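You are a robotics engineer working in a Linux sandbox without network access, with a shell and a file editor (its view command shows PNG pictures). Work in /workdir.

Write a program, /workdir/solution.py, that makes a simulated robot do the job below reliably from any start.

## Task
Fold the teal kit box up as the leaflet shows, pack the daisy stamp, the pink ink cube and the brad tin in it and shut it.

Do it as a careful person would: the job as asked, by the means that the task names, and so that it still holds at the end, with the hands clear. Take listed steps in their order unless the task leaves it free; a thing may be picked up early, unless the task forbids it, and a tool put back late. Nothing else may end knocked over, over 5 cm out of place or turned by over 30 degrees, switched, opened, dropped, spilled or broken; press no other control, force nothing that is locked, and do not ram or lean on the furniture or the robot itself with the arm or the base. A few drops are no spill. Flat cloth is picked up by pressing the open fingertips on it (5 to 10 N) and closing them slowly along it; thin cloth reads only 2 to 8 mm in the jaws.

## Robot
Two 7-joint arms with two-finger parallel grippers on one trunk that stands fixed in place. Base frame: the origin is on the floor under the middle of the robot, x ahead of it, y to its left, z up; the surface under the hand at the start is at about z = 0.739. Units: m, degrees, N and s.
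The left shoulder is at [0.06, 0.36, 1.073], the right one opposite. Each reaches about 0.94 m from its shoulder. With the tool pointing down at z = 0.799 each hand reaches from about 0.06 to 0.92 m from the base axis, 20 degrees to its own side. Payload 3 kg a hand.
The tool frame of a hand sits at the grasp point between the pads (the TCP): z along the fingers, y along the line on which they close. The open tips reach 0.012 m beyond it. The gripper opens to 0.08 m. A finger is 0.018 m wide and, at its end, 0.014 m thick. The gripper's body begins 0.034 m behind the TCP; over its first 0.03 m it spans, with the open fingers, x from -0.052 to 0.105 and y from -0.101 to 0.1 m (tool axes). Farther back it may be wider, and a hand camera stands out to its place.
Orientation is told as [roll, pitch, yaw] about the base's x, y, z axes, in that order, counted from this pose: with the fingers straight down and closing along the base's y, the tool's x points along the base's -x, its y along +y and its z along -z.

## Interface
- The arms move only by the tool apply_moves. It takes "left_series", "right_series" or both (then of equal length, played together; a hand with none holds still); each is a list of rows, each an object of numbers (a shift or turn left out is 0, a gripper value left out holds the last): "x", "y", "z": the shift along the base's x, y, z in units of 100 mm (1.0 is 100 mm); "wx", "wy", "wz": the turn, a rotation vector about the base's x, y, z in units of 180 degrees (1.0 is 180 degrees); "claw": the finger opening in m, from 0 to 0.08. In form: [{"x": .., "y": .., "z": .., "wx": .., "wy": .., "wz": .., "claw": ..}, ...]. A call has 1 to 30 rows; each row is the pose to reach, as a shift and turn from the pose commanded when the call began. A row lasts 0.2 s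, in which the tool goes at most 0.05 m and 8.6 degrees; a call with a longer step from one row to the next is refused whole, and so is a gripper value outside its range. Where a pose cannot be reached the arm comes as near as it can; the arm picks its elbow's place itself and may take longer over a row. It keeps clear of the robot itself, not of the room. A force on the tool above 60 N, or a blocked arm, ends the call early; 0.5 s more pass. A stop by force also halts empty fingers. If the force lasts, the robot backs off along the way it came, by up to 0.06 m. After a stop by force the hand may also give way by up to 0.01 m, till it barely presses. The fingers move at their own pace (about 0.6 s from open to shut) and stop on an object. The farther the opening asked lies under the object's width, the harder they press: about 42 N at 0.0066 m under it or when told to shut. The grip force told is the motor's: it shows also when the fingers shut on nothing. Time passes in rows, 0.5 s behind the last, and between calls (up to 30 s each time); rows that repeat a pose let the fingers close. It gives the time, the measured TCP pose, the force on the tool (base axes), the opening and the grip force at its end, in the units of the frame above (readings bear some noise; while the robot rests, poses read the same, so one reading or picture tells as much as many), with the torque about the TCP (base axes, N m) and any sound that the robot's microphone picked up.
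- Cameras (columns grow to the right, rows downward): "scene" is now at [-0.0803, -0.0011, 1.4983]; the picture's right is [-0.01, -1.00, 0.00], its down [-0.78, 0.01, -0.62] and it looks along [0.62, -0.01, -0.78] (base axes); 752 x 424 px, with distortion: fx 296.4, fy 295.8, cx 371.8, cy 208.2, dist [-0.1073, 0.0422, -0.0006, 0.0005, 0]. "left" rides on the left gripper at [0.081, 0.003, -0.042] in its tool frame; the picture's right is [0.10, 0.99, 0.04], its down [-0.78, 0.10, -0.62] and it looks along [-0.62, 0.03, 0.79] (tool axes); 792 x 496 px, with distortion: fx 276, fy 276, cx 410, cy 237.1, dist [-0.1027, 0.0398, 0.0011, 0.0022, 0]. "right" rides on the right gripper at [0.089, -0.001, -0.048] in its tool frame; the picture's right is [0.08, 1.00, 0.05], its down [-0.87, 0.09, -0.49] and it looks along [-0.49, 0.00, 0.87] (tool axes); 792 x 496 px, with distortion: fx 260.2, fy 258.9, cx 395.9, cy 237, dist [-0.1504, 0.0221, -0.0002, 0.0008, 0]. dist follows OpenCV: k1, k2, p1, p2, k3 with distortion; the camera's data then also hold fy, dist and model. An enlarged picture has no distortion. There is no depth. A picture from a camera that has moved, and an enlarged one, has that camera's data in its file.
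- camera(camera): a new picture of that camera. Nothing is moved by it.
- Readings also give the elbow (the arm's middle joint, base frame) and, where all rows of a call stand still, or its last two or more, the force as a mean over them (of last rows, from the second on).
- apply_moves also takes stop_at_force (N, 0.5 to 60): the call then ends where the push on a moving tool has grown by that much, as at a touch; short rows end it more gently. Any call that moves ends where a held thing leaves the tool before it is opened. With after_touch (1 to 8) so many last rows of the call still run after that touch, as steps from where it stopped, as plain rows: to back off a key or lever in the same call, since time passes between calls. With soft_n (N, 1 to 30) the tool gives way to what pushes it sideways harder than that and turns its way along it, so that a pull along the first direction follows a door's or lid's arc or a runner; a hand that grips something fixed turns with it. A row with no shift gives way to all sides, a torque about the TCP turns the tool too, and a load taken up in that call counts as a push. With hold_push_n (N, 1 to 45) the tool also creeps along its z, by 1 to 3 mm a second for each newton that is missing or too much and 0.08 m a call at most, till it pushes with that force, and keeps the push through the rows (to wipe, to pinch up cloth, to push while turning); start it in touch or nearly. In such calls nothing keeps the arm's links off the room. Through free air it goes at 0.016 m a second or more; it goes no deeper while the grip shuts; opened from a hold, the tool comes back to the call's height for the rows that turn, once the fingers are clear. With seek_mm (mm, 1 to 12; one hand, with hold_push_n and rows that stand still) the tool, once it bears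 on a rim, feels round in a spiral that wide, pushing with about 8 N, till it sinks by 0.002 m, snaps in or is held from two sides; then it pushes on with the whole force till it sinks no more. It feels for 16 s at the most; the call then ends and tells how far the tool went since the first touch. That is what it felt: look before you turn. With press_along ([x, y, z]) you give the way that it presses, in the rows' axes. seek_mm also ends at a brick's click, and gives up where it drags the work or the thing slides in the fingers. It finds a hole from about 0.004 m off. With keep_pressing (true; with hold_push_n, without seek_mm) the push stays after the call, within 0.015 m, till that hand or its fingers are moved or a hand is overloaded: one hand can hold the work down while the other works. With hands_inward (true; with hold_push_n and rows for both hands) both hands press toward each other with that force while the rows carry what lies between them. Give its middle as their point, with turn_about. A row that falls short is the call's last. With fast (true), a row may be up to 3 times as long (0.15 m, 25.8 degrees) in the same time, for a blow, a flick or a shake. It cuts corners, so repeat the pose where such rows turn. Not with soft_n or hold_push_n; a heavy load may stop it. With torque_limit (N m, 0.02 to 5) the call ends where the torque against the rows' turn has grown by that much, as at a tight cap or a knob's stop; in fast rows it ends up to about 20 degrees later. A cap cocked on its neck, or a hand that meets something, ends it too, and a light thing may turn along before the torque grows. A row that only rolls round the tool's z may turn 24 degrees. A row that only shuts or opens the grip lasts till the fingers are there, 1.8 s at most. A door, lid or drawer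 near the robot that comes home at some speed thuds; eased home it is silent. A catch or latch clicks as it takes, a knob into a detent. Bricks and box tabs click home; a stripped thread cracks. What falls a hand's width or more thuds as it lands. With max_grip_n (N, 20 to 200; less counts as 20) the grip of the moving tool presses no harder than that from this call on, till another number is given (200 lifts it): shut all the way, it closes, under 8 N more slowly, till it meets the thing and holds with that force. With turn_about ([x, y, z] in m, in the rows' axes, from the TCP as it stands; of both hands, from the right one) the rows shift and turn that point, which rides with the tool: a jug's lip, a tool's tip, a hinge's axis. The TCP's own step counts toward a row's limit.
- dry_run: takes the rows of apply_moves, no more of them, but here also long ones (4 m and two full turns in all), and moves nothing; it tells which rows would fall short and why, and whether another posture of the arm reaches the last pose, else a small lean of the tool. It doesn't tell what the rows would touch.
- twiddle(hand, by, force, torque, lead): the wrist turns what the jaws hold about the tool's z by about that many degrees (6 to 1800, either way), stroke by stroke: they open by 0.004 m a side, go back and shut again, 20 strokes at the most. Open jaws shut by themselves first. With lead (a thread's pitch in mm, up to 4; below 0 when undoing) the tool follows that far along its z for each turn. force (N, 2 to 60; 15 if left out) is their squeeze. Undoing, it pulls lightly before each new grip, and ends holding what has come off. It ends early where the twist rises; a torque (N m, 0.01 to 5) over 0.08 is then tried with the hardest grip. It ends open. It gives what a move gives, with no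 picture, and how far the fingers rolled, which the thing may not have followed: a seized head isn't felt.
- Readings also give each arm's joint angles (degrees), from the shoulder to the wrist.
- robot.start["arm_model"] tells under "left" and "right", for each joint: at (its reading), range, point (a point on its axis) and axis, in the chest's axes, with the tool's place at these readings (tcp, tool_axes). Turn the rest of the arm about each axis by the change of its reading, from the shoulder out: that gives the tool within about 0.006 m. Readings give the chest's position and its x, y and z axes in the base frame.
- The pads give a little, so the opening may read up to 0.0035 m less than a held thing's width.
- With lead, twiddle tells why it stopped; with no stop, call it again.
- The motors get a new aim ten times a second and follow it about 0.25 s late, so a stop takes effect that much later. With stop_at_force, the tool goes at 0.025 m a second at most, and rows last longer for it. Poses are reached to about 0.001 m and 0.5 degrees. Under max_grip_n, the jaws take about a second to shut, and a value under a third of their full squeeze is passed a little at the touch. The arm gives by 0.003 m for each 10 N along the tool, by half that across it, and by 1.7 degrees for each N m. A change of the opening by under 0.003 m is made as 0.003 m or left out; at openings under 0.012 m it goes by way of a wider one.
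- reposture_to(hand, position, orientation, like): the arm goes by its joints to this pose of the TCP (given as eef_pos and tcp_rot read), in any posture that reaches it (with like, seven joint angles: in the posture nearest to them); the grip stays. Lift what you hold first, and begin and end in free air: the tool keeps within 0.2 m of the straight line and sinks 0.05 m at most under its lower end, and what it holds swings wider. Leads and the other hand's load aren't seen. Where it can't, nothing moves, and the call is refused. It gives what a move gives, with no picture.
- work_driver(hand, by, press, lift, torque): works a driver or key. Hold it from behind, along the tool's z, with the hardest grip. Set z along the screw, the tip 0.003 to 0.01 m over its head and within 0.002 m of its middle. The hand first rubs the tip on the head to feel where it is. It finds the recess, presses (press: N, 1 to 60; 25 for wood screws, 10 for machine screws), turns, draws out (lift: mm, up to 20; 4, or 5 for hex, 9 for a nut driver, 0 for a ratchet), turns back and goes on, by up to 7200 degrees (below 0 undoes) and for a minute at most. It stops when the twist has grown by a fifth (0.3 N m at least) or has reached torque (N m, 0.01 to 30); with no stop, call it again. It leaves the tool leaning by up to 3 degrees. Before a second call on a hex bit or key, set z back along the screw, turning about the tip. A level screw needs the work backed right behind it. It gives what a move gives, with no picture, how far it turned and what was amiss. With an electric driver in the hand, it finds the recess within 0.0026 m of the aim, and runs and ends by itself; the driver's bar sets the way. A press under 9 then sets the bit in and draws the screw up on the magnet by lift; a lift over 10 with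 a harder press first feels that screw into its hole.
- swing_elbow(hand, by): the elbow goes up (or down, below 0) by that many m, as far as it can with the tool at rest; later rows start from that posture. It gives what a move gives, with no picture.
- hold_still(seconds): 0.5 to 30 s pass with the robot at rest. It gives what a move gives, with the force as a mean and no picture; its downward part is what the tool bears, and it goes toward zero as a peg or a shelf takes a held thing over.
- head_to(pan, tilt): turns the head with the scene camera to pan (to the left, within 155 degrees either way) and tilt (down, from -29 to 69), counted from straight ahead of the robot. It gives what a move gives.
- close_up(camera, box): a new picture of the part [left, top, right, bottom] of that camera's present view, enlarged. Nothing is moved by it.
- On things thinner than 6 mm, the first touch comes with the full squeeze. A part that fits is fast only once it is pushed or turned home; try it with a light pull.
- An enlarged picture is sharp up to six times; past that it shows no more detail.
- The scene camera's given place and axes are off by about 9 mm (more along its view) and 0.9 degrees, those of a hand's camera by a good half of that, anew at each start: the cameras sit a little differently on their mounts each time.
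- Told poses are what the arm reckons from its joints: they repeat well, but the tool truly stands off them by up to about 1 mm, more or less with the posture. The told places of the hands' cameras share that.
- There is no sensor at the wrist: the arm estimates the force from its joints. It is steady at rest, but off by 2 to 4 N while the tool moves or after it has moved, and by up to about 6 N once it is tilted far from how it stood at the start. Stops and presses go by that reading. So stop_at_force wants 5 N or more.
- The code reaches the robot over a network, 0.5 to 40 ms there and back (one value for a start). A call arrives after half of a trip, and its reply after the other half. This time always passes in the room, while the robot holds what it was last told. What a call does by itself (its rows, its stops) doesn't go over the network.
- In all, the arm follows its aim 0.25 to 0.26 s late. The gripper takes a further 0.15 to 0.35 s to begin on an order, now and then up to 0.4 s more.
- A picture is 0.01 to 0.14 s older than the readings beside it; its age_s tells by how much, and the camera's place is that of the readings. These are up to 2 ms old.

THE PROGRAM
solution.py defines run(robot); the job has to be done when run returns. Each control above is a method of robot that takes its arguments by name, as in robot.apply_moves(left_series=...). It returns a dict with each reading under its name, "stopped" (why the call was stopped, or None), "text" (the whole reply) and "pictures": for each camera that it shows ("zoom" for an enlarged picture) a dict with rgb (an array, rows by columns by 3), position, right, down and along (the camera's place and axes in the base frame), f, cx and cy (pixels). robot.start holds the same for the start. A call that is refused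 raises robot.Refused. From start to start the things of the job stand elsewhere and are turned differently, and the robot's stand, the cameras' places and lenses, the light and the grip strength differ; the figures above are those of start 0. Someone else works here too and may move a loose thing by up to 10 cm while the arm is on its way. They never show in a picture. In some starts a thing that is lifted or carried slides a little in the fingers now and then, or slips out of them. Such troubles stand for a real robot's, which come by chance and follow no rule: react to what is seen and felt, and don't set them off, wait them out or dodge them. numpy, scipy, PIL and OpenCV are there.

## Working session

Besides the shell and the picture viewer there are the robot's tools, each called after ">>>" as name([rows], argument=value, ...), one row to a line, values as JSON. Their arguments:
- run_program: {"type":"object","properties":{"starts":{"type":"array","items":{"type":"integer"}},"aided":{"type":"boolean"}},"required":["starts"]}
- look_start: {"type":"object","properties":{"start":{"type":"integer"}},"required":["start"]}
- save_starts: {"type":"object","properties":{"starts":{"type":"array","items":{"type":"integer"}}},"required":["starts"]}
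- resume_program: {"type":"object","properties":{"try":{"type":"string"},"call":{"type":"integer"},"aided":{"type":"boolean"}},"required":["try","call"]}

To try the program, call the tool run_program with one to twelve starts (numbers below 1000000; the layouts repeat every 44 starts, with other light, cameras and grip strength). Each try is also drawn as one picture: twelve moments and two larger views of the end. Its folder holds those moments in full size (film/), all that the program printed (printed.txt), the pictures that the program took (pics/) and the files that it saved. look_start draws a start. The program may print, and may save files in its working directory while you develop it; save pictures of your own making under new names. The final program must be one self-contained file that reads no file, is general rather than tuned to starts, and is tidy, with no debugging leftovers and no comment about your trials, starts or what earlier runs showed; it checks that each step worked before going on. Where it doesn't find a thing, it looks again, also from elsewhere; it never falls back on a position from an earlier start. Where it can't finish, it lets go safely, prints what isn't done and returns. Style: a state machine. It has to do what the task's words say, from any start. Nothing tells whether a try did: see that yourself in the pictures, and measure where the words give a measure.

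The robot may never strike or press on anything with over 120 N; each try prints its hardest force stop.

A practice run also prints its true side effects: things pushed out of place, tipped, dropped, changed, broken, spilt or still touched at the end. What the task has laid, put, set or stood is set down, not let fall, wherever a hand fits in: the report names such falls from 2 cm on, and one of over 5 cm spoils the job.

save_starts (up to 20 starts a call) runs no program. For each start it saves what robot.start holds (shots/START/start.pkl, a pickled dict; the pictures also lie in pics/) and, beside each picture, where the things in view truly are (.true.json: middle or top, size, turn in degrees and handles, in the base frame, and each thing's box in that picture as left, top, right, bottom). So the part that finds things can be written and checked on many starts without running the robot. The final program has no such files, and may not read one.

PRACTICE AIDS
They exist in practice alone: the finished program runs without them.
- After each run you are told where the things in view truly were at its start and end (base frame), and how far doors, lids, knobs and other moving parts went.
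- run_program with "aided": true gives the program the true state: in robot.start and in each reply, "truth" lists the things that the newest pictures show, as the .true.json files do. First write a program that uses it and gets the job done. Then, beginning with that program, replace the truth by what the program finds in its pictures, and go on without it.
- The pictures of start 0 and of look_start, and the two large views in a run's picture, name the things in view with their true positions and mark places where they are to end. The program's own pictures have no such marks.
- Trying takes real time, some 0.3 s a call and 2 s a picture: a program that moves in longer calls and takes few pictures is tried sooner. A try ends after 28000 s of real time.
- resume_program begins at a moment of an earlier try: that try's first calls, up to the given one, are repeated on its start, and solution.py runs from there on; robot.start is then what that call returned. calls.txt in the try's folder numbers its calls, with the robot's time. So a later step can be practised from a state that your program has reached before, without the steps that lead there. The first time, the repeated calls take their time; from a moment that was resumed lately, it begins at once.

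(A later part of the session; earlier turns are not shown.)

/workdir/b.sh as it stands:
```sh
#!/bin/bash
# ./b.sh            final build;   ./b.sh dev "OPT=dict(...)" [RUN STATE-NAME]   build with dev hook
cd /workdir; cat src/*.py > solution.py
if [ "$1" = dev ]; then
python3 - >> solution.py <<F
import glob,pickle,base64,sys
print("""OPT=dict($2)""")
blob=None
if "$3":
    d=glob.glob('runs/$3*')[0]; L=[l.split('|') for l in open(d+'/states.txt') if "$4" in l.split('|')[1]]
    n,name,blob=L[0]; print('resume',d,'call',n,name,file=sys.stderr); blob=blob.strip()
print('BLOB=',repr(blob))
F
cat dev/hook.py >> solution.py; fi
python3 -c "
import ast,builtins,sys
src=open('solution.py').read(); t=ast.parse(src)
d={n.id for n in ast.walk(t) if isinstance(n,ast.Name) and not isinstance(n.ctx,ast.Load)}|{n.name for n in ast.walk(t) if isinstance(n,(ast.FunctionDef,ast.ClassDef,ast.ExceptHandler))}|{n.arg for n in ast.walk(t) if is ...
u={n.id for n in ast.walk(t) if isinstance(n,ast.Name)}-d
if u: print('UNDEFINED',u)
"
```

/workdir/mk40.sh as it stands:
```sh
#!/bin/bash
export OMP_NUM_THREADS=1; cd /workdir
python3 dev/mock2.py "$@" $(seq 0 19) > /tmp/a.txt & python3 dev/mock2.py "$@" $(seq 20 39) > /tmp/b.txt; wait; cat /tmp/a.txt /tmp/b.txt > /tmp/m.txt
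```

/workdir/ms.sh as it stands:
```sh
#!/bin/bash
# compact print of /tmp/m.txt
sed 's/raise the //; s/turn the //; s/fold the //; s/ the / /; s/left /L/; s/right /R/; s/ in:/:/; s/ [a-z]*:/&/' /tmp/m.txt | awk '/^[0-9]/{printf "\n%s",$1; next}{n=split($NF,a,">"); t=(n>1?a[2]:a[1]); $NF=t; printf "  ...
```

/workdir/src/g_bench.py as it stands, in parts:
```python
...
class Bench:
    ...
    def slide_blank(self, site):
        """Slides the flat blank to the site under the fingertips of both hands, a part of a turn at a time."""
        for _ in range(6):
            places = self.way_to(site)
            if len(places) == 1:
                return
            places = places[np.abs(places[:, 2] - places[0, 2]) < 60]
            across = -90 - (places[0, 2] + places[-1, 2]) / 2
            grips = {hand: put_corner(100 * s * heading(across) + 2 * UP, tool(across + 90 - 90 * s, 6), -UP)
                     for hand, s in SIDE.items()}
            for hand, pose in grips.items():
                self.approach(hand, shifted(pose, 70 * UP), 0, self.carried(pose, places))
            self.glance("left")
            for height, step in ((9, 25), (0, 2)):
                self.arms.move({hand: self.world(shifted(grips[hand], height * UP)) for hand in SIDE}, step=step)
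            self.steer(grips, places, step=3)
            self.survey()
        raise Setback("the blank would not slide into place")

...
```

>>> run_program(starts=[377630,610801,53532,687347], aided=true)

```text
start 377630: the program ran to its end; ended at 245 s after 154 calls; force stops 1, the hardest at 60 N; side effects: none; picture: runs/059_start377630/film.png
truly, at the start (base frame, m): teal kit box middle [0.445, -0.274, 0.742], turned 172.0 degrees; daisy stamp middle [0.298, 0.026, 0.756], turned -104.0 degrees; teal kit box inside top [0.445, -0.276, 0.743], turned 172.0 degrees; pink ink cube middle [0.353, 0.013, 0.755], turned 123.0 degrees; brad tin middle [0.43, -0.041, 0.755], turned -111.0 degrees; teal kit box lid middle [0.418, -0.459, 0.742], turned to 0.0 degrees (shut 90.0, open 0.0); teal kit box left lid wing middle [0.517, -0.477, 0.742], turned to 0.0 degrees (shut 90.0, open 0.0); teal kit box inner wall middle [0.467, -0.124, 0.742], turned to -0.0 degrees (shut 90.0, open 0.0); teal kit box lid flap middle [0.405, -0.545, 0.742], turned to 0.0 degrees (shut 90.0, open 0.0); teal kit box back wall middle [0.431, -0.369, 0.742], turned to -0.0 degrees (shut 90.0, open 0.0); teal kit box left back ear middle [0.541, -0.385, 0.742], turned to 0.0 degrees (shut 90.0, open 0.0); teal kit box wall top middle [0.463, -0.151, 0.742], turned to -0.0 degrees (shut 90.0, open 0.0); teal kit box left front ear middle [0.569, -0.194, 0.742], turned to -0.0 degrees (shut 90.0, open 0.0); teal kit box right lid wing middle [0.318, -0.448, 0.742], turned to 0.0 degrees (shut 90.0, open 0.0); kit goods board middle [0.358, 0.0, 0.743], turned 76.0 degrees; teal kit box front wall middle [0.459, -0.179, 0.742], turned to -0.0 degrees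 (shut 90.0, open 0.0)
truly, at the end (base frame, m): teal kit box middle [0.416, -0.347, 0.742], turned -82.0 degrees; daisy stamp middle [0.298, 0.026, 0.756], turned -104.0 degrees; teal kit box inside top [0.418, -0.347, 0.743], turned -82.0 degrees; pink ink cube middle [0.353, 0.013, 0.755], turned 123.0 degrees; brad tin middle [0.43, -0.041, 0.755], turned -111.0 degrees; kit goods board middle [0.358, 0.0, 0.743], turned 76.0 degrees; teal kit box left back ear middle [0.498, -0.243, 0.766], turned to -1.3 degrees (shut 90.0, open 0.0); teal kit box right side middle [0.432, -0.457, 0.742], turned to 0.0 degrees (shut 90.0, open 0.0); teal kit box left side middle [0.404, -0.257, 0.766], turned to 79.8 degrees (shut 90.0, open 0.0); teal kit box right back ear middle [0.526, -0.444, 0.742], turned to 0.1 degrees (shut 90.0, open 0.0); teal kit box left lid wing middle [0.591, -0.221, 0.742], turned to 0.0 degrees (shut 90.0, open 0.0); teal kit box right front ear middle [0.335, -0.471, 0.742], turned to 0.1 degrees (shut 90.0, open 0.0); teal kit box left front ear middle [0.307, -0.27, 0.766], turned to -1.3 degrees (shut 90.0, open 0.0); teal kit box right lid wing middle [0.619, -0.42, 0.742], turned to 0.1 degrees (shut 90.0, open 0.0); teal kit box back wall middle [0.512, -0.334, 0.742], turned to -0.0 degrees (shut 90.0, open 0.0); teal kit box lid middle [0.602, -0.321, 0.742], turned to 0.0 degrees (shut 90.0, open 0.0)
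truly, parts that move: teal kit box lid turns from 90 (shut) to 0 (open) degrees: 0 at the start, 0 to 0 on the way, 0 at the end; teal kit box left lid wing turns from 90 (shut) to 0 (open) degrees: 0 at the start, 0 to 0 on the way, 0 at the end; teal kit box inner wall turns from 90 (shut) to 0 (open) degrees: -0 at the start, -0 to -0 on the way, -0 at the end; teal kit box lid flap turns from 90 (shut) to 0 (open) degrees: 0 at the start, 0 to 0 on the way, -0 at the end; teal kit box back wall turns from 90 (shut) to 0 (open) degrees: -0 at the start, -0 to -0 on the way, -0 at the end; teal kit box left back ear turns from 90 (shut) to 0 (open) degrees: 0 at the start, -2 to 0.1 on the way, -1.3 at the end; teal kit box wall top turns from 90 (shut) to 0 (open) degrees: -0 at the start, -0 to 0.1 on the way, 0.1 at the end; teal kit box left front ear turns from 90 (shut) to 0 (open) degrees: -0 at the start, -2 to -0 on the way, -1.3 at the end
Setback in the state act: stopped in row 26 (right hand): the force on the tool passed its limit at 60 N (the readings are from after the stop); the commanded pose is now the measured one

start 610801: the program ran to its end; ended at 203 s after 120 calls; force stops 0; side effects: none; picture: runs/059_start610801/film.png
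truly, at the start (base frame, m): teal kit box middle [0.39, -0.068, 0.733], turned -150.0 degrees; daisy stamp middle [0.455, 0.311, 0.747], turned -142.0 degrees; teal kit box inside top [0.39, -0.07, 0.734], turned -150.0 degrees; pink ink cube middle [0.412, 0.213, 0.747], turned -125.0 degrees; brad tin middle [0.379, 0.168, 0.746], turned -96.0 degrees; kit box leaflet middle [0.886, -0.165, 0.864], turned -100.0 degrees; teal kit box left lid wing middle [0.571, -0.184, 0.733], turned to 0.0 degrees (shut 90.0, open 0.0); kit goods board middle [0.427, 0.239, 0.734], turned -39.0 degrees; teal kit box left back ear middle [0.533, -0.097, 0.733], turned to 0.0 degrees (shut 90.0, open 0.0); teal kit box lid middle [0.482, -0.231, 0.733], turned to 0.0 degrees (shut 90.0, open 0.0); teal kit box lid flap middle [0.525, -0.306, 0.733], turned to 0.0 degrees (shut 90.0, open 0.0); teal kit box back wall middle [0.437, -0.152, 0.733], turned to -0.0 degrees (shut 90.0, open 0.0); teal kit box left side middle [0.486, -0.013, 0.733], turned to 0.0 degrees (shut 90.0, open 0.0); teal kit box right lid wing middle [0.396, -0.283, 0.733], turned to 0.0 degrees (shut 90.0, open 0.0); teal kit box left front ear middle [0.438, 0.071, 0.733], turned to -0.0 degrees (shut 90.0, open 0.0); teal kit box right back ear middle [0.34, -0.206, 0.733], turned to 0.0 degrees (shut 90.0, open 0.0)
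truly, at the end (base frame, m): teal kit box middle [0.431, -0.047, 0.733], turned -96.0 degrees; daisy stamp middle [0.455, 0.311, 0.747], turned -142.0 degrees; teal kit box inside top [0.433, -0.047, 0.734], turned -96.0 degrees; pink ink cube middle [0.412, 0.213, 0.747], turned -125.0 degrees; brad tin middle [0.379, 0.168, 0.746], turned -96.0 degrees; kit goods board middle [0.427, 0.239, 0.734], turned -39.0 degrees; teal kit box left side middle [0.44, 0.043, 0.757], turned to 80.3 degrees (shut 90.0, open 0.0); teal kit box left back ear middle [0.536, 0.034, 0.757], turned to -1.1 degrees (shut 90.0, open 0.0); teal kit box right back ear middle [0.515, -0.167, 0.733], turned to 0.1 degrees (shut 90.0, open 0.0); teal kit box left front ear middle [0.343, 0.054, 0.757], turned to -1.1 degrees (shut 90.0, open 0.0); teal kit box right side middle [0.42, -0.157, 0.733], turned to 0.0 degrees (shut 90.0, open 0.0); teal kit box right lid wing middle [0.61, -0.166, 0.733], turned to 0.0 degrees (shut 90.0, open 0.0); teal kit box left lid wing middle [0.631, 0.034, 0.733], turned to 0.0 degrees (shut 90.0, open 0.0); teal kit box right front ear middle [0.323, -0.147, 0.733], turned to 0.1 degrees (shut 90.0, open 0.0); teal kit box back wall middle [0.527, -0.056, 0.733], turned to -0.0 degrees (shut 90.0, open 0.0); teal kit box front wall middle [0.335, -0.037, 0.733], turned to 0.0 degrees (shut 90.0, open 0.0)
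truly, parts that move: teal kit box left lid wing turns from 90 (shut) to 0 (open) degrees: 0 at the start, 0 to 0 on the way, 0 at the end; teal kit box left back ear turns from 90 (shut) to 0 (open) degrees: 0 at the start, -3.4 to 0.1 on the way, -1.1 at the end; teal kit box lid turns from 90 (shut) to 0 (open) degrees: 0 at the start, 0 to 0 on the way, -0 at the end; teal kit box lid flap turns from 90 (shut) to 0 (open) degrees: 0 at the start, 0 to 0 on the way, 0 at the end; teal kit box back wall turns from 90 (shut) to 0 (open) degrees: -0 at the start, -0 to -0 on the way, -0 at the end; teal kit box left side turns from 90 (shut) to 0 (open) degrees: 0 at the start, 0 to 136.2 on the way, 80.3 at the end; teal kit box right lid wing turns from 90 (shut) to 0 (open) degrees: 0 at the start, 0 to 0 on the way, 0 at the end; teal kit box left front ear turns from 90 (shut) to 0 (open) degrees: -0 at the start, -3.4 to -0 on the way, -1.1 at the end

start 53532: the program ran to its end; ended at 202 s after 117 calls; force stops 0; side effects: none; picture: runs/059_start53532/film.png
truly, at the start (base frame, m): teal kit box middle [0.455, -0.224, 0.737], turned 171.0 degrees; daisy stamp middle [0.558, 0.027, 0.751], turned -110.0 degrees; teal kit box inside top [0.454, -0.225, 0.738], turned 171.0 degrees; pink ink cube middle [0.488, 0.035, 0.751], turned -86.0 degrees; brad tin middle [0.387, 0.086, 0.75], turned -87.0 degrees; teal kit box left back ear middle [0.549, -0.336, 0.737], turned to 0.0 degrees (shut 90.0, open 0.0); teal kit box left lid wing middle [0.524, -0.428, 0.737], turned to 0.0 degrees (shut 90.0, open 0.0); teal kit box left side middle [0.564, -0.241, 0.737], turned to -0.0 degrees (shut 90.0, open 0.0); teal kit box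 back wall middle [0.439, -0.319, 0.737], turned to -0.0 degrees (shut 90.0, open 0.0); teal kit box lid middle [0.425, -0.409, 0.737], turned to 0.0 degrees (shut 90.0, open 0.0); teal kit box left front ear middle [0.58, -0.145, 0.737], turned to -0.0 degrees (shut 90.0, open 0.0); teal kit box lid flap middle [0.411, -0.494, 0.737], turned to 0.0 degrees (shut 90.0, open 0.0); teal kit box right back ear middle [0.33, -0.301, 0.737], turned to 0.0 degrees (shut 90.0, open 0.0); teal kit box right lid wing middle [0.325, -0.396, 0.737], turned to 0.0 degrees (shut 90.0, open 0.0); teal kit box front wall middle [0.47, -0.129, 0.737], turned to -0.0 degrees (shut 90.0, open 0.0); kit goods board middle [0.475, 0.04, 0.738], turned -115.0 degrees
truly, at the end (base frame, m): teal kit box middle [0.433, -0.198, 0.737], turned -89.0 degrees; daisy stamp middle [0.558, 0.027, 0.751], turned -110.0 degrees; teal kit box inside top [0.435, -0.198, 0.739], turned -89.0 degrees; pink ink cube middle [0.488, 0.035, 0.751], turned -86.0 degrees; brad tin middle [0.387, 0.086, 0.75], turned -87.0 degrees; kit goods board middle [0.475, 0.04, 0.738], turned -115.0 degrees; teal kit box left back ear middle [0.527, -0.104, 0.761], turned to -1.4 degrees (shut 90.0, open 0.0); teal kit box left side middle [0.431, -0.107, 0.761], turned to 79.6 degrees (shut 90.0, open 0.0); teal kit box right back ear middle [0.531, -0.307, 0.737], turned to 0.0 degrees (shut 90.0, open 0.0); teal kit box right side middle [0.436, -0.309, 0.737], turned to 0.0 degrees (shut 90.0, open 0.0); teal kit box left lid wing middle [0.621, -0.093, 0.737], turned to 0.0 degrees (shut 90.0, open 0.0); teal kit box left front ear middle [0.334, -0.109, 0.761], turned to -1.3 degrees (shut 90.0, open 0.0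); teal kit box right front ear middle [0.338, -0.311, 0.737], turned to 0.1 degrees (shut 90.0, open 0.0); teal kit box right lid wing middle [0.626, -0.294, 0.737], turned to 0.1 degrees (shut 90.0, open 0.0); teal kit box back wall middle [0.529, -0.196, 0.737], turned to -0.0 degrees (shut 90.0, open 0.0); teal kit box lid middle [0.62, -0.194, 0.737], turned to 0.0 degrees (shut 90.0, open 0.0)
truly, parts that move: teal kit box left back ear turns from 90 (shut) to 0 (open) degrees: 0 at the start, -1.6 to 0 on the way, -1.4 at the end; teal kit box left lid wing turns from 90 (shut) to 0 (open) degrees: 0 at the start, 0 to 0 on the way, 0 at the end; teal kit box left side turns from 90 (shut) to 0 (open) degrees: -0 at the start, -0 to 135.1 on the way, 79.6 at the end; teal kit box back wall turns from 90 (shut) to 0 (open) degrees: -0 at the start, -0 to -0 on the way, -0 at the end; teal kit box lid turns from 90 (shut) to 0 (open) degrees: 0 at the start, 0 to 0 on the way, 0 at the end; teal kit box left front ear turns from 90 (shut) to 0 (open) degrees: -0 at the start, -1.7 to -0 on the way, -1.3 at the end; teal kit box lid flap turns from 90 (shut) to 0 (open) degrees: 0 at the start, 0 to 0 on the way, -0 at the end; teal kit box right back ear turns from 90 (shut) to 0 (open) degrees: 0 at the start, 0 to 0 on the way, 0 at the end

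start 687347: the program ran to its end; ended at 255 s after 153 calls; force stops 0; side effects: none; picture: runs/059_start687347/film.png
truly, at the start (base frame, m): teal kit box middle [0.552, -0.218, 0.747], turned 148.0 degrees; daisy stamp middle [0.462, 0.007, 0.761], turned -42.0 degrees; teal kit box inside top [0.551, -0.219, 0.748], turned 148.0 degrees; pink ink cube middle [0.421, 0.066, 0.761], turned -37.0 degrees; brad tin middle [0.359, 0.089, 0.761], turned -108.0 degrees; teal kit box back wall middle [0.502, -0.3, 0.747], turned to -0.0 degrees (shut 90.0, open 0.0); teal kit box left back ear middle [0.597, -0.358, 0.747], turned to 0.0 degrees (shut 90.0, open 0.0); teal kit box left side middle [0.647, -0.276, 0.747], turned to -0.0 degrees (shut 90.0, open 0.0); teal kit box lid middle [0.454, -0.378, 0.747], turned to 0.0 degrees (shut 90.0, open 0.0); teal kit box left lid wing middle [0.538, -0.433, 0.747], turned to 0.0 degrees (shut 90.0, open 0.0); kit goods board middle [0.424, 0.047, 0.748], turned -127.0 degrees; teal kit box right back ear middle [0.408, -0.241, 0.747], turned to 0.0 degrees (shut 90.0, open 0.0); teal kit box front wall middle [0.603, -0.136, 0.747], turned to -0.0 degrees (shut 90.0, open 0.0); teal kit box right side middle [0.458, -0.16, 0.747], turned to 0.0 degrees (shut 90.0, open 0.0); teal kit box left front ear middle [0.698, -0.193, 0.747], turned to -0.0 degrees (shut 90.0, open 0.0); teal kit box right lid wing middle [0.367, -0.327, 0.747], turned to 0.0 degrees (shut 90.0, open 0.0)
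truly, at the end (base frame, m): teal kit box middle [0.448, -0.227, 0.747], turned -83.0 degrees; daisy stamp middle [0.462, 0.007, 0.761], turned -42.0 degrees; teal kit box inside top [0.449, -0.227, 0.749], turned -83.0 degrees; pink ink cube middle [0.421, 0.066, 0.761], turned -37.0 degrees; brad tin middle [0.359, 0.089, 0.761], turned -108.0 degrees; kit goods board middle [0.424, 0.047, 0.748], turned -127.0 degrees; teal kit box left back ear middle [0.531, -0.124, 0.771], turned to -1.4 degrees (shut 90.0, open 0.0); teal kit box right side middle [0.462, -0.338, 0.747], turned to 0.0 degrees (shut 90.0, open 0.0); teal kit box left side middle [0.436, -0.137, 0.771], turned to 79.5 degrees (shut 90.0, open 0.0); teal kit box right back ear middle [0.557, -0.325, 0.747], turned to 0.2 degrees (shut 90.0, open 0.0); teal kit box left lid wing middle [0.623, -0.103, 0.747], turned to 0.0 degrees (shut 90.0, open 0.0); teal kit box right front ear middle [0.365, -0.35, 0.747], turned to 0.3 degrees (shut 90.0, open 0.0); teal kit box left front ear middle [0.339, -0.149, 0.771], turned to -1.4 degrees (shut 90.0, open 0.0); teal kit box right lid wing middle [0.649, -0.302, 0.747], turned to 0.1 degrees (shut 90.0, open 0.0); teal kit box back wall middle [0.543, -0.215, 0.747], turned to -0.0 degrees (shut 90.0, open 0.0); teal kit box lid middle [0.633, -0.203, 0.747], turned to -0.0 degrees (shut 90.0, open 0.0)
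truly, parts that move: teal kit box back wall turns from 90 (shut) to 0 (open) degrees: -0 at the start, -0 to -0 on the way, -0 at the end; teal kit box left back ear turns from 90 (shut) to 0 (open) degrees: 0 at the start, -1.4 to 0.2 on the way, -1.4 at the end; teal kit box left side turns from 90 (shut) to 0 (open) degrees: -0 at the start, -0 to 135 on the way, 79.5 at the end; teal kit box lid turns from 90 (shut) to 0 (open) degrees: 0 at the start, 0 to 0.1 on the way, -0 at the end; teal kit box left lid wing turns from 90 (shut) to 0 (open) degrees: 0 at the start, 0 to 0 on the way, 0 at the end; teal kit box right back ear turns from 90 (shut) to 0 (open) degrees: 0 at the start, 0 to 0.2 on the way, 0.2 at the end; teal kit box front wall turns from 90 (shut) to 0 (open) degrees: -0 at the start, -0 to -0 on the way, 0 at the end; teal kit box right side turns from 90 (shut) to 0 (open) degrees: 0 at the start, 0 to 0.1 on the way, 0 at the end
```

```bash
cd /workdir; export OMP_NUM_THREADS=1; ./mk40.sh "=left side"; ./ms.sh | cut -c1-200 > /tmp/r100.txt; sed -i 's/put_corner(100 \* s \* heading(across)/put_corner(110 * s * heading(across)/' src/g_bench.py; cat /tmp/r100.txt
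```

```text
17 |Lside: joint 5 lJ3 crease:1251
19 |Lside: joint 6 rJ4 slide_bla:1093
21 |Lside: joint 5 rJ4 slide_bla:1098
22 |Lside: joint 7 rJ4 slide_bla:1093
```

```bash
cd /workdir; export OMP_NUM_THREADS=1; grep -c "110 \* s \* heading" src/g_bench.py; ./mk40.sh "=left side"; ./ms.sh | cut -c1-200
```

```text
1

17 |Lside: joint 5 lJ3 crease:1251
19 |Lside: joint 5 rJ4 slide_bla:1093
21 |Lside: joint 3 rJ3 slide_bla:1097
22 |Lside: joint 7 rJ4 slide_bla:1093
28 |Lside: joint 7 rJ4 slide_bla:1093
37 |Lside: joint 6 rJ4 slide_bla:1093
```

```bash
cd /workdir; sed -i 's/put_corner(110 \* s \* heading(across)/put_corner(100 * s * heading(across)/' src/g_bench.py; ./b.sh dev "cheat=0"; cp -r src bak/src060; python3 -c "
import random; random.seed(60)
print([l+44*random.randrange(100,22000) for l in (0,2,3,5,8,12,13,15,16,17,18,22)])"
```

```text
[448184, 413030, 837675, 226605, 387340, 335512, 701505, 678011, 483840, 63773, 137298, 964370]
```

>>> run_program(starts=[448184,413030,837675,226605,387340,335512,701505,678011,483840,63773,137298,964370], aided=true)

```text
start 448184: the program ran to its end; ended at 1051 s after 553 calls; force stops 0; side effects: none; picture: runs/060_start448184/film.png
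truly, at the start (base frame, m): teal kit box middle [0.492, -0.189, 0.741], turned -45.0 degrees; daisy stamp middle [0.675, 0.104, 0.755], turned -36.0 degrees; teal kit box inside top [0.494, -0.188, 0.742], turned -45.0 degrees; pink ink cube middle [0.612, 0.163, 0.754], turned -105.0 degrees; brad tin middle [0.527, 0.157, 0.755], turned -147.0 degrees; teal kit box right side middle [0.571, -0.267, 0.741], turned to 0.0 degrees (shut 90.0, open 0.0); teal kit box front wall middle [0.424, -0.257, 0.741], turned to -0.0 degrees (shut 90.0, open 0.0); teal kit box back wall middle [0.56, -0.121, 0.741], turned to -0.0 degrees (shut 90.0, open 0.0); kit goods board middle [0.607, 0.15, 0.742], turned -114.0 degrees; teal kit box wall top middle [0.405, -0.277, 0.741], turned to -0.0 degrees (shut 90.0, open 0.0); teal kit box left side middle [0.414, -0.11, 0.741], turned to -0.0 degrees (shut 90.0, open 0.0); teal kit box right front ear middle [0.502, -0.336, 0.741], turned to -0.0 degrees (shut 90.0, open 0.0); teal kit box right back ear middle [0.638, -0.199, 0.741], turned to 0.0 degrees (shut 90.0, open 0.0); teal kit box inner wall middle [0.385, -0.296, 0.741], turned to -0.0 degrees (shut 90.0, open 0.0); teal kit box left front ear middle [0.345, -0.18, 0.741], turned to -0.0 degrees (shut 90.0, open 0.0); teal kit box left back ear middle [0.481, -0.043, 0.741], turned to 0.0 degrees (shut 90.0, open 0.0)
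truly, at the end (base frame, m): teal kit box middle [0.477, -0.075, 0.741], turned -180.0 degrees; teal kit box back wall middle [0.478, -0.148, 0.765], turned to 87.4 degrees (shut 90.0, open 0.0); kit goods board middle [0.607, 0.15, 0.742], turned -114.0 degrees; teal kit box lid middle [0.477, -0.083, 0.789], turned to 92.9 degrees (shut 90.0, open 0.0)
truly, parts that move: teal kit box right side turns from 90 (shut) to 0 (open) degrees: 0 at the start, 0 to 136 on the way, 89.3 at the end; teal kit box front wall turns from 90 (shut) to 0 (open) degrees: -0 at the start, -1.1 to 90.6 on the way, 89.4 at the end; teal kit box back wall turns from 90 (shut) to 0 (open) degrees: -0 at the start, -1.9 to 90.5 on the way, 87.4 at the end; teal kit box wall top turns from 90 (shut) to 0 (open) degrees: -0 at the start, -0 to 98 on the way, 90.9 at the end; teal kit box left side turns from 90 (shut) to 0 (open) degrees: -0 at the start, -0 to 137 on the way, 89.3 at the end; teal kit box right front ear turns from 90 (shut) to 0 (open) degrees: -0 at the start, -3.1 to 148.1 on the way, 89.6 at the end; teal kit box right back ear turns from 90 (shut) to 0 (open) degrees: 0 at the start, -3.1 to 147.4 on the way, 89.4 at the end; teal kit box inner wall turns from 90 (shut) to 0 (open) degrees: -0 at the start, -1.6 to 107.6 on the way, 88.3 at the end
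The box is folded, packed and shut.

start 413030: the program ran to its end; ended at 1145 s after 634 calls; force stops 0; side effects: none; picture: runs/060_start413030/film.png
truly, at the start (base frame, m): teal kit box middle [0.532, -0.173, 0.741], turned 151.0 degrees; daisy stamp middle [0.659, 0.216, 0.756], turned -145.0 degrees; teal kit box inside top [0.531, -0.174, 0.743], turned 151.0 degrees; pink ink cube middle [0.6, 0.183, 0.756], turned 133.0 degrees; brad tin middle [0.521, 0.157, 0.756], turned 111.0 degrees; teal kit box back wall middle [0.485, -0.257, 0.741], turned to -0.0 degrees (shut 90.0, open 0.0); teal kit box right side middle [0.435, -0.118, 0.741], turned to 0.0 degrees (shut 90.0, open 0.0); teal kit box front wall middle [0.579, -0.089, 0.741], turned to -0.0 degrees (shut 90.0, open 0.0); teal kit box left side middle [0.629, -0.227, 0.741], turned to -0.0 degrees (shut 90.0, open 0.0); teal kit box right back ear middle [0.388, -0.202, 0.741], turned to 0.0 degrees (shut 90.0, open 0.0); kit goods board middle [0.601, 0.195, 0.743], turned -62.0 degrees; teal kit box left back ear middle [0.582, -0.31, 0.741], turned to 0.0 degrees (shut 90.0, open 0.0); teal kit box wall top middle [0.592, -0.064, 0.741], turned to -0.0 degrees (shut 90.0, open 0.0); teal kit box right front ear middle [0.482, -0.033, 0.741], turned to -0.0 degrees (shut 90.0, open 0.0); teal kit box lid middle [0.44, -0.336, 0.741], turned to 0.0 degrees (shut 90.0, open 0.0); teal kit box left front ear middle [0.676, -0.142, 0.741], turned to -0.0 degrees (shut 90.0, open 0.0)
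truly, at the end (base frame, m): teal kit box middle [0.476, -0.06, 0.741], turned -180.0 degrees; kit goods board middle [0.601, 0.195, 0.743], turned -62.0 degrees; teal kit box back wall middle [0.476, -0.132, 0.766], turned to 87.6 degrees (shut 90.0, open 0.0); teal kit box right back ear middle [0.417, -0.128, 0.766], turned to 89.4 degrees (shut 90.0, open 0.0); teal kit box lid middle [0.476, -0.067, 0.79], turned to 93.0 degrees (shut 90.0, open 0.0)
truly, parts that move: teal kit box back wall turns from 90 (shut) to 0 (open) degrees: -0 at the start, -2.3 to 90.5 on the way, 87.6 at the end; teal kit box right side turns from 90 (shut) to 0 (open) degrees: 0 at the start, 0 to 137.1 on the way, 89.3 at the end; teal kit box front wall turns from 90 (shut) to 0 (open) degrees: -0 at the start, -1.1 to 90.6 on the way, 89.4 at the end; teal kit box left side turns from 90 (shut) to 0 (open) degrees: -0 at the start, -0 to 136.7 on the way, 89.3 at the end; teal kit box right back ear turns from 90 (shut) to 0 (open) degrees: 0 at the start, -5.4 to 147.7 on the way, 89.4 at the end; teal kit box left back ear turns from 90 (shut) to 0 (open) degrees: 0 at the start, -4.5 to 147.4 on the way, 89.4 at the end; teal kit box wall top turns from 90 (shut) to 0 (open) degrees: -0 at the start, -0 to 97.8 on the way, 91 at the end; teal kit box right front ear turns from 90 (shut) to 0 (open) degrees: -0 at the start, -5.4 to 147.1 on the way, 89.6 at the end
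Setback in the state act: the pink ink cube slipped out of the fingers
Setback in the state act: the brad tin slipped out of the fingers
The box is folded, packed and shut.

start 837675: the program ran to its end; ended at 960 s after 524 calls; force stops 0; side effects: none; picture: runs/060_start837675/film.png
truly, at the start (base frame, m): teal kit box middle [0.408, -0.039, 0.736], turned -101.0 degrees; daisy stamp middle [0.484, 0.209, 0.75], turned 141.0 degrees; teal kit box inside top [0.409, -0.039, 0.737], turned -101.0 degrees; pink ink cube middle [0.419, 0.167, 0.75], turned -2.0 degrees; brad tin middle [0.354, 0.161, 0.749], turned 139.0 degrees; teal kit box back wall middle [0.502, -0.057, 0.736], turned to -0.0 degrees (shut 90.0, open 0.0); teal kit box right back ear middle [0.481, -0.166, 0.736], turned to 0.0 degrees (shut 90.0, open 0.0); teal kit box right lid wing middle [0.576, -0.174, 0.736], turned to 0.0 degrees (shut 90.0, open 0.0); teal kit box lid middle [0.592, -0.074, 0.736], turned to 0.0 degrees (shut 90.0, open 0.0); teal kit box right side middle [0.387, -0.148, 0.736], turned to 0.0 degrees (shut 90.0, open 0.0); teal kit box lid flap middle [0.677, -0.09, 0.736], turned to 0.0 degrees (shut 90.0, open 0.0); teal kit box left lid wing middle [0.613, 0.024, 0.736], turned to 0.0 degrees (shut 90.0, open 0.0); teal kit box left back ear middle [0.523, 0.052, 0.736], turned to 0.0 degrees (shut 90.0, open 0.0); teal kit box left side middle [0.429, 0.07, 0.736], turned to -0.0 degrees (shut 90.0, open 0.0); kit goods board middle [0.417, 0.187, 0.737], turned -80.0 degrees; teal kit box front wall middle [0.313, -0.021, 0.736], turned to -0.0 degrees (shut 90.0, open 0.0)
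truly, at the end (base frame, m): teal kit box middle [0.475, -0.089, 0.736], turned -179.0 degrees; teal kit box back wall middle [0.476, -0.162, 0.76], turned to 87.5 degrees (shut 90.0, open 0.0); kit goods board middle [0.417, 0.187, 0.737], turned -80.0 degrees; teal kit box lid middle [0.475, -0.096, 0.784], turned to 93.3 degrees (shut 90.0, open 0.0); teal kit box right lid wing middle [0.393, -0.095, 0.765], turned to 89.3 degrees (shut 90.0, open 0.0); teal kit box left lid wing middle [0.558, -0.093, 0.765], turned to 88.6 degrees (shut 90.0, open 0.0); teal kit box right side middle [0.389, -0.09, 0.76], turned to 89.4 degrees (shut 90.0, open 0.0); teal kit box left side middle [0.562, -0.088, 0.76], turned to 89.4 degrees (shut 90.0, open 0.0)
truly, parts that move: teal kit box back wall turns from 90 (shut) to 0 (open) degrees: -0 at the start, -1.4 to 90.5 on the way, 87.5 at the end; teal kit box right back ear turns from 90 (shut) to 0 (open) degrees: 0 at the start, -4.2 to 146.5 on the way, 89.4 at the end; teal kit box right lid wing turns from 90 (shut) to 0 (open) degrees: 0 at the start, 0 to 151.5 on the way, 89.3 at the end; teal kit box lid turns from 90 (shut) to 0 (open) degrees: 0 at the start, -0.7 to 93.3 on the way, 93.3 at the end; teal kit box right side turns from 90 (shut) to 0 (open) degrees: 0 at the start, 0 to 136.6 on the way, 89.4 at the end; teal kit box lid flap turns from 90 (shut) to 0 (open) degrees: 0 at the start, 0 to 104.9 on the way, 86.4 at the end; teal kit box left lid wing turns from 90 (shut) to 0 (open) degrees: 0 at the start, 0 to 150.3 on the way, 88.6 at the end; teal kit box left back ear turns from 90 (shut) to 0 (open) degrees: 0 at the start, -3.2 to 146.5 on the way, 89.4 at the end
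The box is folded, packed and shut.

start 226605: the program ran to its end; ended at 1091 s after 591 calls; force stops 0; side effects: none; picture: runs/060_start226605/film.png
truly, at the start (base frame, m): teal kit box middle [0.531, -0.117, 0.743], turned 149.0 degrees; daisy stamp middle [0.389, 0.159, 0.757], turned -40.0 degrees; teal kit box inside top [0.53, -0.119, 0.744], turned 149.0 degrees; pink ink cube middle [0.487, 0.141, 0.756], turned -60.0 degrees; brad tin middle [0.548, 0.145, 0.756], turned 65.0 degrees; kit goods board middle [0.474, 0.158, 0.744], turned 89.0 degrees; teal kit box inner wall middle [0.608, 0.013, 0.743], turned to -0.0 degrees (shut 90.0, open 0.0); teal kit box right front ear middle [0.485, 0.023, 0.743], turned to -0.0 degrees (shut 90.0, open 0.0); teal kit box left back ear middle [0.578, -0.256, 0.743], turned to 0.0 degrees (shut 90.0, open 0.0); teal kit box wall top middle [0.594, -0.01, 0.743], turned to -0.0 degrees (shut 90.0, open 0.0); teal kit box left side middle [0.626, -0.174, 0.743], turned to -0.0 degrees (shut 90.0, open 0.0); teal kit box back wall middle [0.482, -0.2, 0.743], turned to -0.0 degrees (shut 90.0, open 0.0); teal kit box front wall middle [0.58, -0.034, 0.743], turned to -0.0 degrees (shut 90.0, open 0.0); teal kit box left lid wing middle [0.52, -0.332, 0.743], turned to 0.0 degrees (shut 90.0, open 0.0); teal kit box lid middle [0.435, -0.278, 0.743], turned to 0.0 degrees (shut 90.0, open 0.0); teal kit box left front ear middle [0.676, -0.09, 0.743], turned to -0.0 degrees (shut 90.0, open 0.0)
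truly, at the end (base frame, m): teal kit box middle [0.477, -0.074, 0.743], turned -180.0 degrees; teal kit box back wall middle [0.477, -0.147, 0.767], turned to 87.5 degrees (shut 90.0, open 0.0); kit goods board middle [0.474, 0.158, 0.744], turned 89.0 degrees; teal kit box lid middle [0.477, -0.081, 0.791], turned to 93.5 degrees (shut 90.0, open 0.0)
truly, parts that move: teal kit box inner wall turns from 90 (shut) to 0 (open) degrees: -0 at the start, -1.5 to 108.1 on the way, 86.3 at the end; teal kit box right front ear turns from 90 (shut) to 0 (open) degrees: -0 at the start, -4.9 to 146.5 on the way, 89.6 at the end; teal kit box left back ear turns from 90 (shut) to 0 (open) degrees: 0 at the start, -4.8 to 146.9 on the way, 89.4 at the end; teal kit box wall top turns from 90 (shut) to 0 (open) degrees: -0 at the start, -0 to 98 on the way, 92.9 at the end; teal kit box left side turns from 90 (shut) to 0 (open) degrees: -0 at the start, -0 to 136.9 on the way, 89.5 at the end; teal kit box back wall turns from 90 (shut) to 0 (open) degrees: -0 at the start, -1.3 to 90.5 on the way, 87.5 at the end; teal kit box front wall turns from 90 (shut) to 0 (open) degrees: -0 at the start, -1 to 90.6 on the way, 89.4 at the end; teal kit box left lid wing turns from 90 (shut) to 0 (open) degrees: 0 at the start, 0 to 150.9 on the way, 88.2 at the end
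The box is folded, packed and shut.

start 387340: the program ran to its end; ended at 1000 s after 549 calls; force stops 0; side effects: none; picture: runs/060_start387340/film.png
truly, at the start (base frame, m): teal kit box middle [0.539, -0.234, 0.735], turned 162.0 degrees; daisy stamp middle [0.672, 0.184, 0.749], turned -154.0 degrees; teal kit box inside top [0.539, -0.235, 0.737], turned 162.0 degrees; pink ink cube middle [0.599, 0.15, 0.75], turned 31.0 degrees; brad tin middle [0.559, 0.071, 0.749], turned -61.0 degrees; kit goods board middle [0.614, 0.141, 0.736], turned -37.0 degrees; teal kit box front wall middle [0.569, -0.142, 0.735], turned to -0.0 degrees (shut 90.0, open 0.0); teal kit box left side middle [0.645, -0.268, 0.735], turned to -0.0 degrees (shut 90.0, open 0.0); teal kit box back wall middle [0.509, -0.325, 0.735], turned to -0.0 degrees (shut 90.0, open 0.0); teal kit box wall top middle [0.578, -0.116, 0.735], turned to -0.0 degrees (shut 90.0, open 0.0); teal kit box right side middle [0.433, -0.199, 0.735], turned to 0.0 degrees (shut 90.0, open 0.0); teal kit box left front ear middle [0.675, -0.176, 0.735], turned to -0.0 degrees (shut 90.0, open 0.0); teal kit box inner wall middle [0.586, -0.09, 0.735], turned to -0.0 degrees (shut 90.0, open 0.0); teal kit box left back ear middle [0.615, -0.359, 0.735], turned to 0.0 degrees (shut 90.0, open 0.0); teal kit box right front ear middle [0.464, -0.106, 0.735], turned to -0.0 degrees (shut 90.0, open 0.0); teal kit box right back ear middle [0.404, -0.29, 0.735], turned to 0.0 degrees (shut 90.0, open 0.0)
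truly, at the end (base frame, m): teal kit box middle [0.475, -0.087, 0.735], turned -179.0 degrees; teal kit box back wall middle [0.476, -0.16, 0.76], turned to 87.4 degrees (shut 90.0, open 0.0); teal kit box lid middle [0.475, -0.094, 0.783], turned to 93.2 degrees (shut 90.0, open 0.0); kit goods board middle [0.614, 0.141, 0.736], turned -37.0 degrees; teal kit box left lid wing middle [0.558, -0.091, 0.765], turned to 88.1 degrees (shut 90.0, open 0.0); teal kit box right lid wing middle [0.393, -0.092, 0.765], turned to 88.6 degrees (shut 90.0, open 0.0)
truly, parts that move: teal kit box front wall turns from 90 (shut) to 0 (open) degrees: -0 at the start, -0 to 90.6 on the way, 89.4 at the end; teal kit box left side turns from 90 (shut) to 0 (open) degrees: -0 at the start, -0 to 135.2 on the way, 89.5 at the end; teal kit box back wall turns from 90 (shut) to 0 (open) degrees: -0 at the start, -1.7 to 90.5 on the way, 87.4 at the end; teal kit box wall top turns from 90 (shut) to 0 (open) degrees: -0 at the start, -0 to 98.1 on the way, 92.1 at the end; teal kit box right side turns from 90 (shut) to 0 (open) degrees: 0 at the start, 0 to 137.1 on the way, 89.5 at the end; teal kit box left front ear turns from 90 (shut) to 0 (open) degrees: -0 at the start, -1.7 to 145.7 on the way, 89.6 at the end; teal kit box inner wall turns from 90 (shut) to 0 (open) degrees: -0 at the start, -0 to 108.3 on the way, 87.1 at the end; teal kit box left back ear turns from 90 (shut) to 0 (open) degrees: 0 at the start, -1.7 to 147.9 on the way, 89.4 at the end
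The box is folded, packed and shut.

start 335512: the program ran to its end; ended at 998 s after 547 calls; force stops 1, the hardest at 60 N; side effects: none; picture: runs/060_start335512/film.png
truly, at the start (base frame, m): teal kit box middle [0.464, -0.176, 0.746], turned -70.0 degrees; daisy stamp middle [0.54, 0.079, 0.76], turned 107.0 degrees; teal kit box inside top [0.465, -0.175, 0.748], turned -70.0 degrees; pink ink cube middle [0.484, 0.022, 0.76], turned -5.0 degrees; brad tin middle [0.384, 0.046, 0.76], turned 76.0 degrees; teal kit box right side middle [0.502, -0.28, 0.746], turned to -0.0 degrees (shut 90.0, open 0.0); teal kit box right front ear middle [0.411, -0.314, 0.746], turned to -0.0 degrees (shut 90.0, open 0.0); teal kit box front wall middle [0.373, -0.209, 0.746], turned to -0.0 degrees (shut 90.0, open 0.0); teal kit box wall top middle [0.347, -0.219, 0.746], turned to -0.0 degrees (shut 90.0, open 0.0); teal kit box right back ear middle [0.592, -0.246, 0.746], turned to 0.0 degrees (shut 90.0, open 0.0); teal kit box inner wall middle [0.321, -0.228, 0.746], turned to -0.0 degrees (shut 90.0, open 0.0); teal kit box back wall middle [0.554, -0.142, 0.746], turned to -0.0 degrees (shut 90.0, open 0.0); kit goods board middle [0.479, 0.048, 0.748], turned -82.0 degrees; teal kit box left side middle [0.425, -0.071, 0.746], turned to 0.0 degrees (shut 90.0, open 0.0); teal kit box left lid wing middle [0.607, -0.015, 0.746], turned to 0.0 degrees (shut 90.0, open 0.0); teal kit box left front ear middle [0.334, -0.105, 0.746], turned to -0.0 degrees (shut 90.0, open 0.0)
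truly, at the end (base frame, m): teal kit box middle [0.477, -0.136, 0.746], turned -180.0 degrees; teal kit box back wall middle [0.477, -0.209, 0.771], turned to 87.4 degrees (shut 90.0, open 0.0); teal kit box lid middle [0.477, -0.143, 0.795], turned to 93.2 degrees (shut 90.0, open 0.0); teal kit box left lid wing middle [0.56, -0.14, 0.776], turned to 88.1 degrees (shut 90.0, open 0.0); teal kit box right lid wing middle [0.395, -0.141, 0.776], turned to 88.8 degrees (shut 90.0, open 0.0); teal kit box left side middle [0.564, -0.136, 0.771], turned to 89.3 degrees (shut 90.0, open 0.0); teal kit box right side middle [0.39, -0.136, 0.771], turned to 89.3 degrees (shut 90.0, open 0.0); teal kit box wall top middle [0.477, -0.068, 0.795], turned to 90.8 degrees (shut 90.0, open 0.0)
truly, parts that move: teal kit box right side turns from 90 (shut) to 0 (open) degrees: -0 at the start, -0 to 136.6 on the way, 89.3 at the end; teal kit box right front ear turns from 90 (shut) to 0 (open) degrees: -0 at the start, -4.3 to 146.2 on the way, 89.6 at the end; teal kit box front wall turns from 90 (shut) to 0 (open) degrees: -0 at the start, -0 to 90.7 on the way, 89.4 at the end; teal kit box wall top turns from 90 (shut) to 0 (open) degrees: -0 at the start, -0 to 98 on the way, 90.8 at the end; teal kit box right back ear turns from 90 (shut) to 0 (open) degrees: 0 at the start, -4.3 to 146.5 on the way, 89.4 at the end; teal kit box inner wall turns from 90 (shut) to 0 (open) degrees: -0 at the start, -0 to 107.7 on the way, 88.3 at the end; teal kit box back wall turns from 90 (shut) to 0 (open) degrees: -0 at the start, -1 to 90.5 on the way, 87.4 at the end; teal kit box left side turns from 90 (shut) to 0 (open) degrees: 0 at the start, 0 to 135.1 on the way,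 89.3 at the end
Setback in the state act: stopped in row 4 (right hand): the force on the tool passed its limit at 60 N (the readings are from after the stop); the commanded pose is now the measured one
The box is folded, packed and shut.

start 701505: the program ran to its end; ended at 1032 s after 566 calls; force stops 0; side effects: none; picture: runs/060_start701505/film.png
truly, at the start (base frame, m): teal kit box middle [0.458, -0.205, 0.748], turned -173.0 degrees; daisy stamp middle [0.615, 0.137, 0.763], turned 73.0 degrees; teal kit box inside top [0.458, -0.207, 0.75], turned -173.0 degrees; pink ink cube middle [0.579, 0.068, 0.763], turned -53.0 degrees; brad tin middle [0.599, -0.017, 0.762], turned -140.0 degrees; kit goods board middle [0.598, 0.072, 0.75], turned -4.0 degrees; teal kit box left back ear middle [0.58, -0.286, 0.748], turned to 0.0 degrees (shut 90.0, open 0.0); teal kit box left lid wing middle [0.581, -0.381, 0.748], turned to 0.0 degrees (shut 90.0, open 0.0); teal kit box left side middle [0.568, -0.191, 0.748], turned to -0.0 degrees (shut 90.0, open 0.0); teal kit box back wall middle [0.47, -0.3, 0.748], turned to -0.0 degrees (shut 90.0, open 0.0); teal kit box lid middle [0.481, -0.391, 0.748], turned to 0.0 degrees (shut 90.0, open 0.0); teal kit box left front ear middle [0.555, -0.094, 0.748], turned to -0.0 degrees (shut 90.0, open 0.0); teal kit box inner wall middle [0.438, -0.055, 0.748], turned to -0.0 degrees (shut 90.0, open 0.0); teal kit box wall top middle [0.442, -0.082, 0.748], turned to -0.0 degrees (shut 90.0, open 0.0); teal kit box lid flap middle [0.492, -0.476, 0.748], turned to 0.0 degrees (shut 90.0, open 0.0); teal kit box front wall middle [0.445, -0.109, 0.748], turned to -0.0 degrees (shut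 90.0, open 0.0)
truly, at the end (base frame, m): teal kit box middle [0.475, -0.15, 0.748], turned 180.0 degrees; teal kit box back wall middle [0.475, -0.223, 0.773], turned to 87.5 degrees (shut 90.0, open 0.0); teal kit box lid middle [0.475, -0.157, 0.796], turned to 93.4 degrees (shut 90.0, open 0.0); teal kit box left lid wing middle [0.557, -0.155, 0.778], turned to 88.8 degrees (shut 90.0, open 0.0); teal kit box right lid wing middle [0.392, -0.154, 0.778], turned to 88.4 degrees (shut 90.0, open 0.0); teal kit box left side middle [0.561, -0.15, 0.773], turned to 89.6 degrees (shut 90.0, open 0.0); teal kit box right side middle [0.388, -0.15, 0.773], turned to 89.6 degrees (shut 90.0, open 0.0); teal kit box wall top middle [0.475, -0.082, 0.797], turned to 93.4 degrees (shut 90.0, open 0.0); teal kit box lid flap middle [0.475, -0.09, 0.775], turned to 86.2 degrees (shut 90.0, open 0.0); teal kit box inner wall middle [0.475, -0.086, 0.773], turned to 85.8 degrees (shut 90.0, open 0.0)
truly, parts that move: teal kit box left back ear turns from 90 (shut) to 0 (open) degrees: 0 at the start, -1.5 to 146.5 on the way, 89.4 at the end; teal kit box left lid wing turns from 90 (shut) to 0 (open) degrees: 0 at the start, 0 to 150.7 on the way, 88.8 at the end; teal kit box left side turns from 90 (shut) to 0 (open) degrees: -0 at the start, -0 to 135 on the way, 89.6 at the end; teal kit box back wall turns from 90 (shut) to 0 (open) degrees: -0 at the start, -2 to 90.5 on the way, 87.5 at the end; teal kit box lid turns from 90 (shut) to 0 (open) degrees: 0 at the start, -0.9 to 93.4 on the way, 93.4 at the end; teal kit box left front ear turns from 90 (shut) to 0 (open) degrees: -0 at the start, -1.5 to 148 on the way, 89.6 at the end; teal kit box inner wall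 turns from 90 (shut) to 0 (open) degrees: -0 at the start, -1.5 to 107.3 on the way, 85.8 at the end; teal kit box wall top turns from 90 (shut) to 0 (open) degrees: -0 at the start, -0 to 98 on the way, 93.4 at the end
The box is folded, packed and shut.

start 678011: the program ran to its end; ended at 1091 s after 591 calls; force stops 0; side effects: none; picture: runs/060_start678011/film.png
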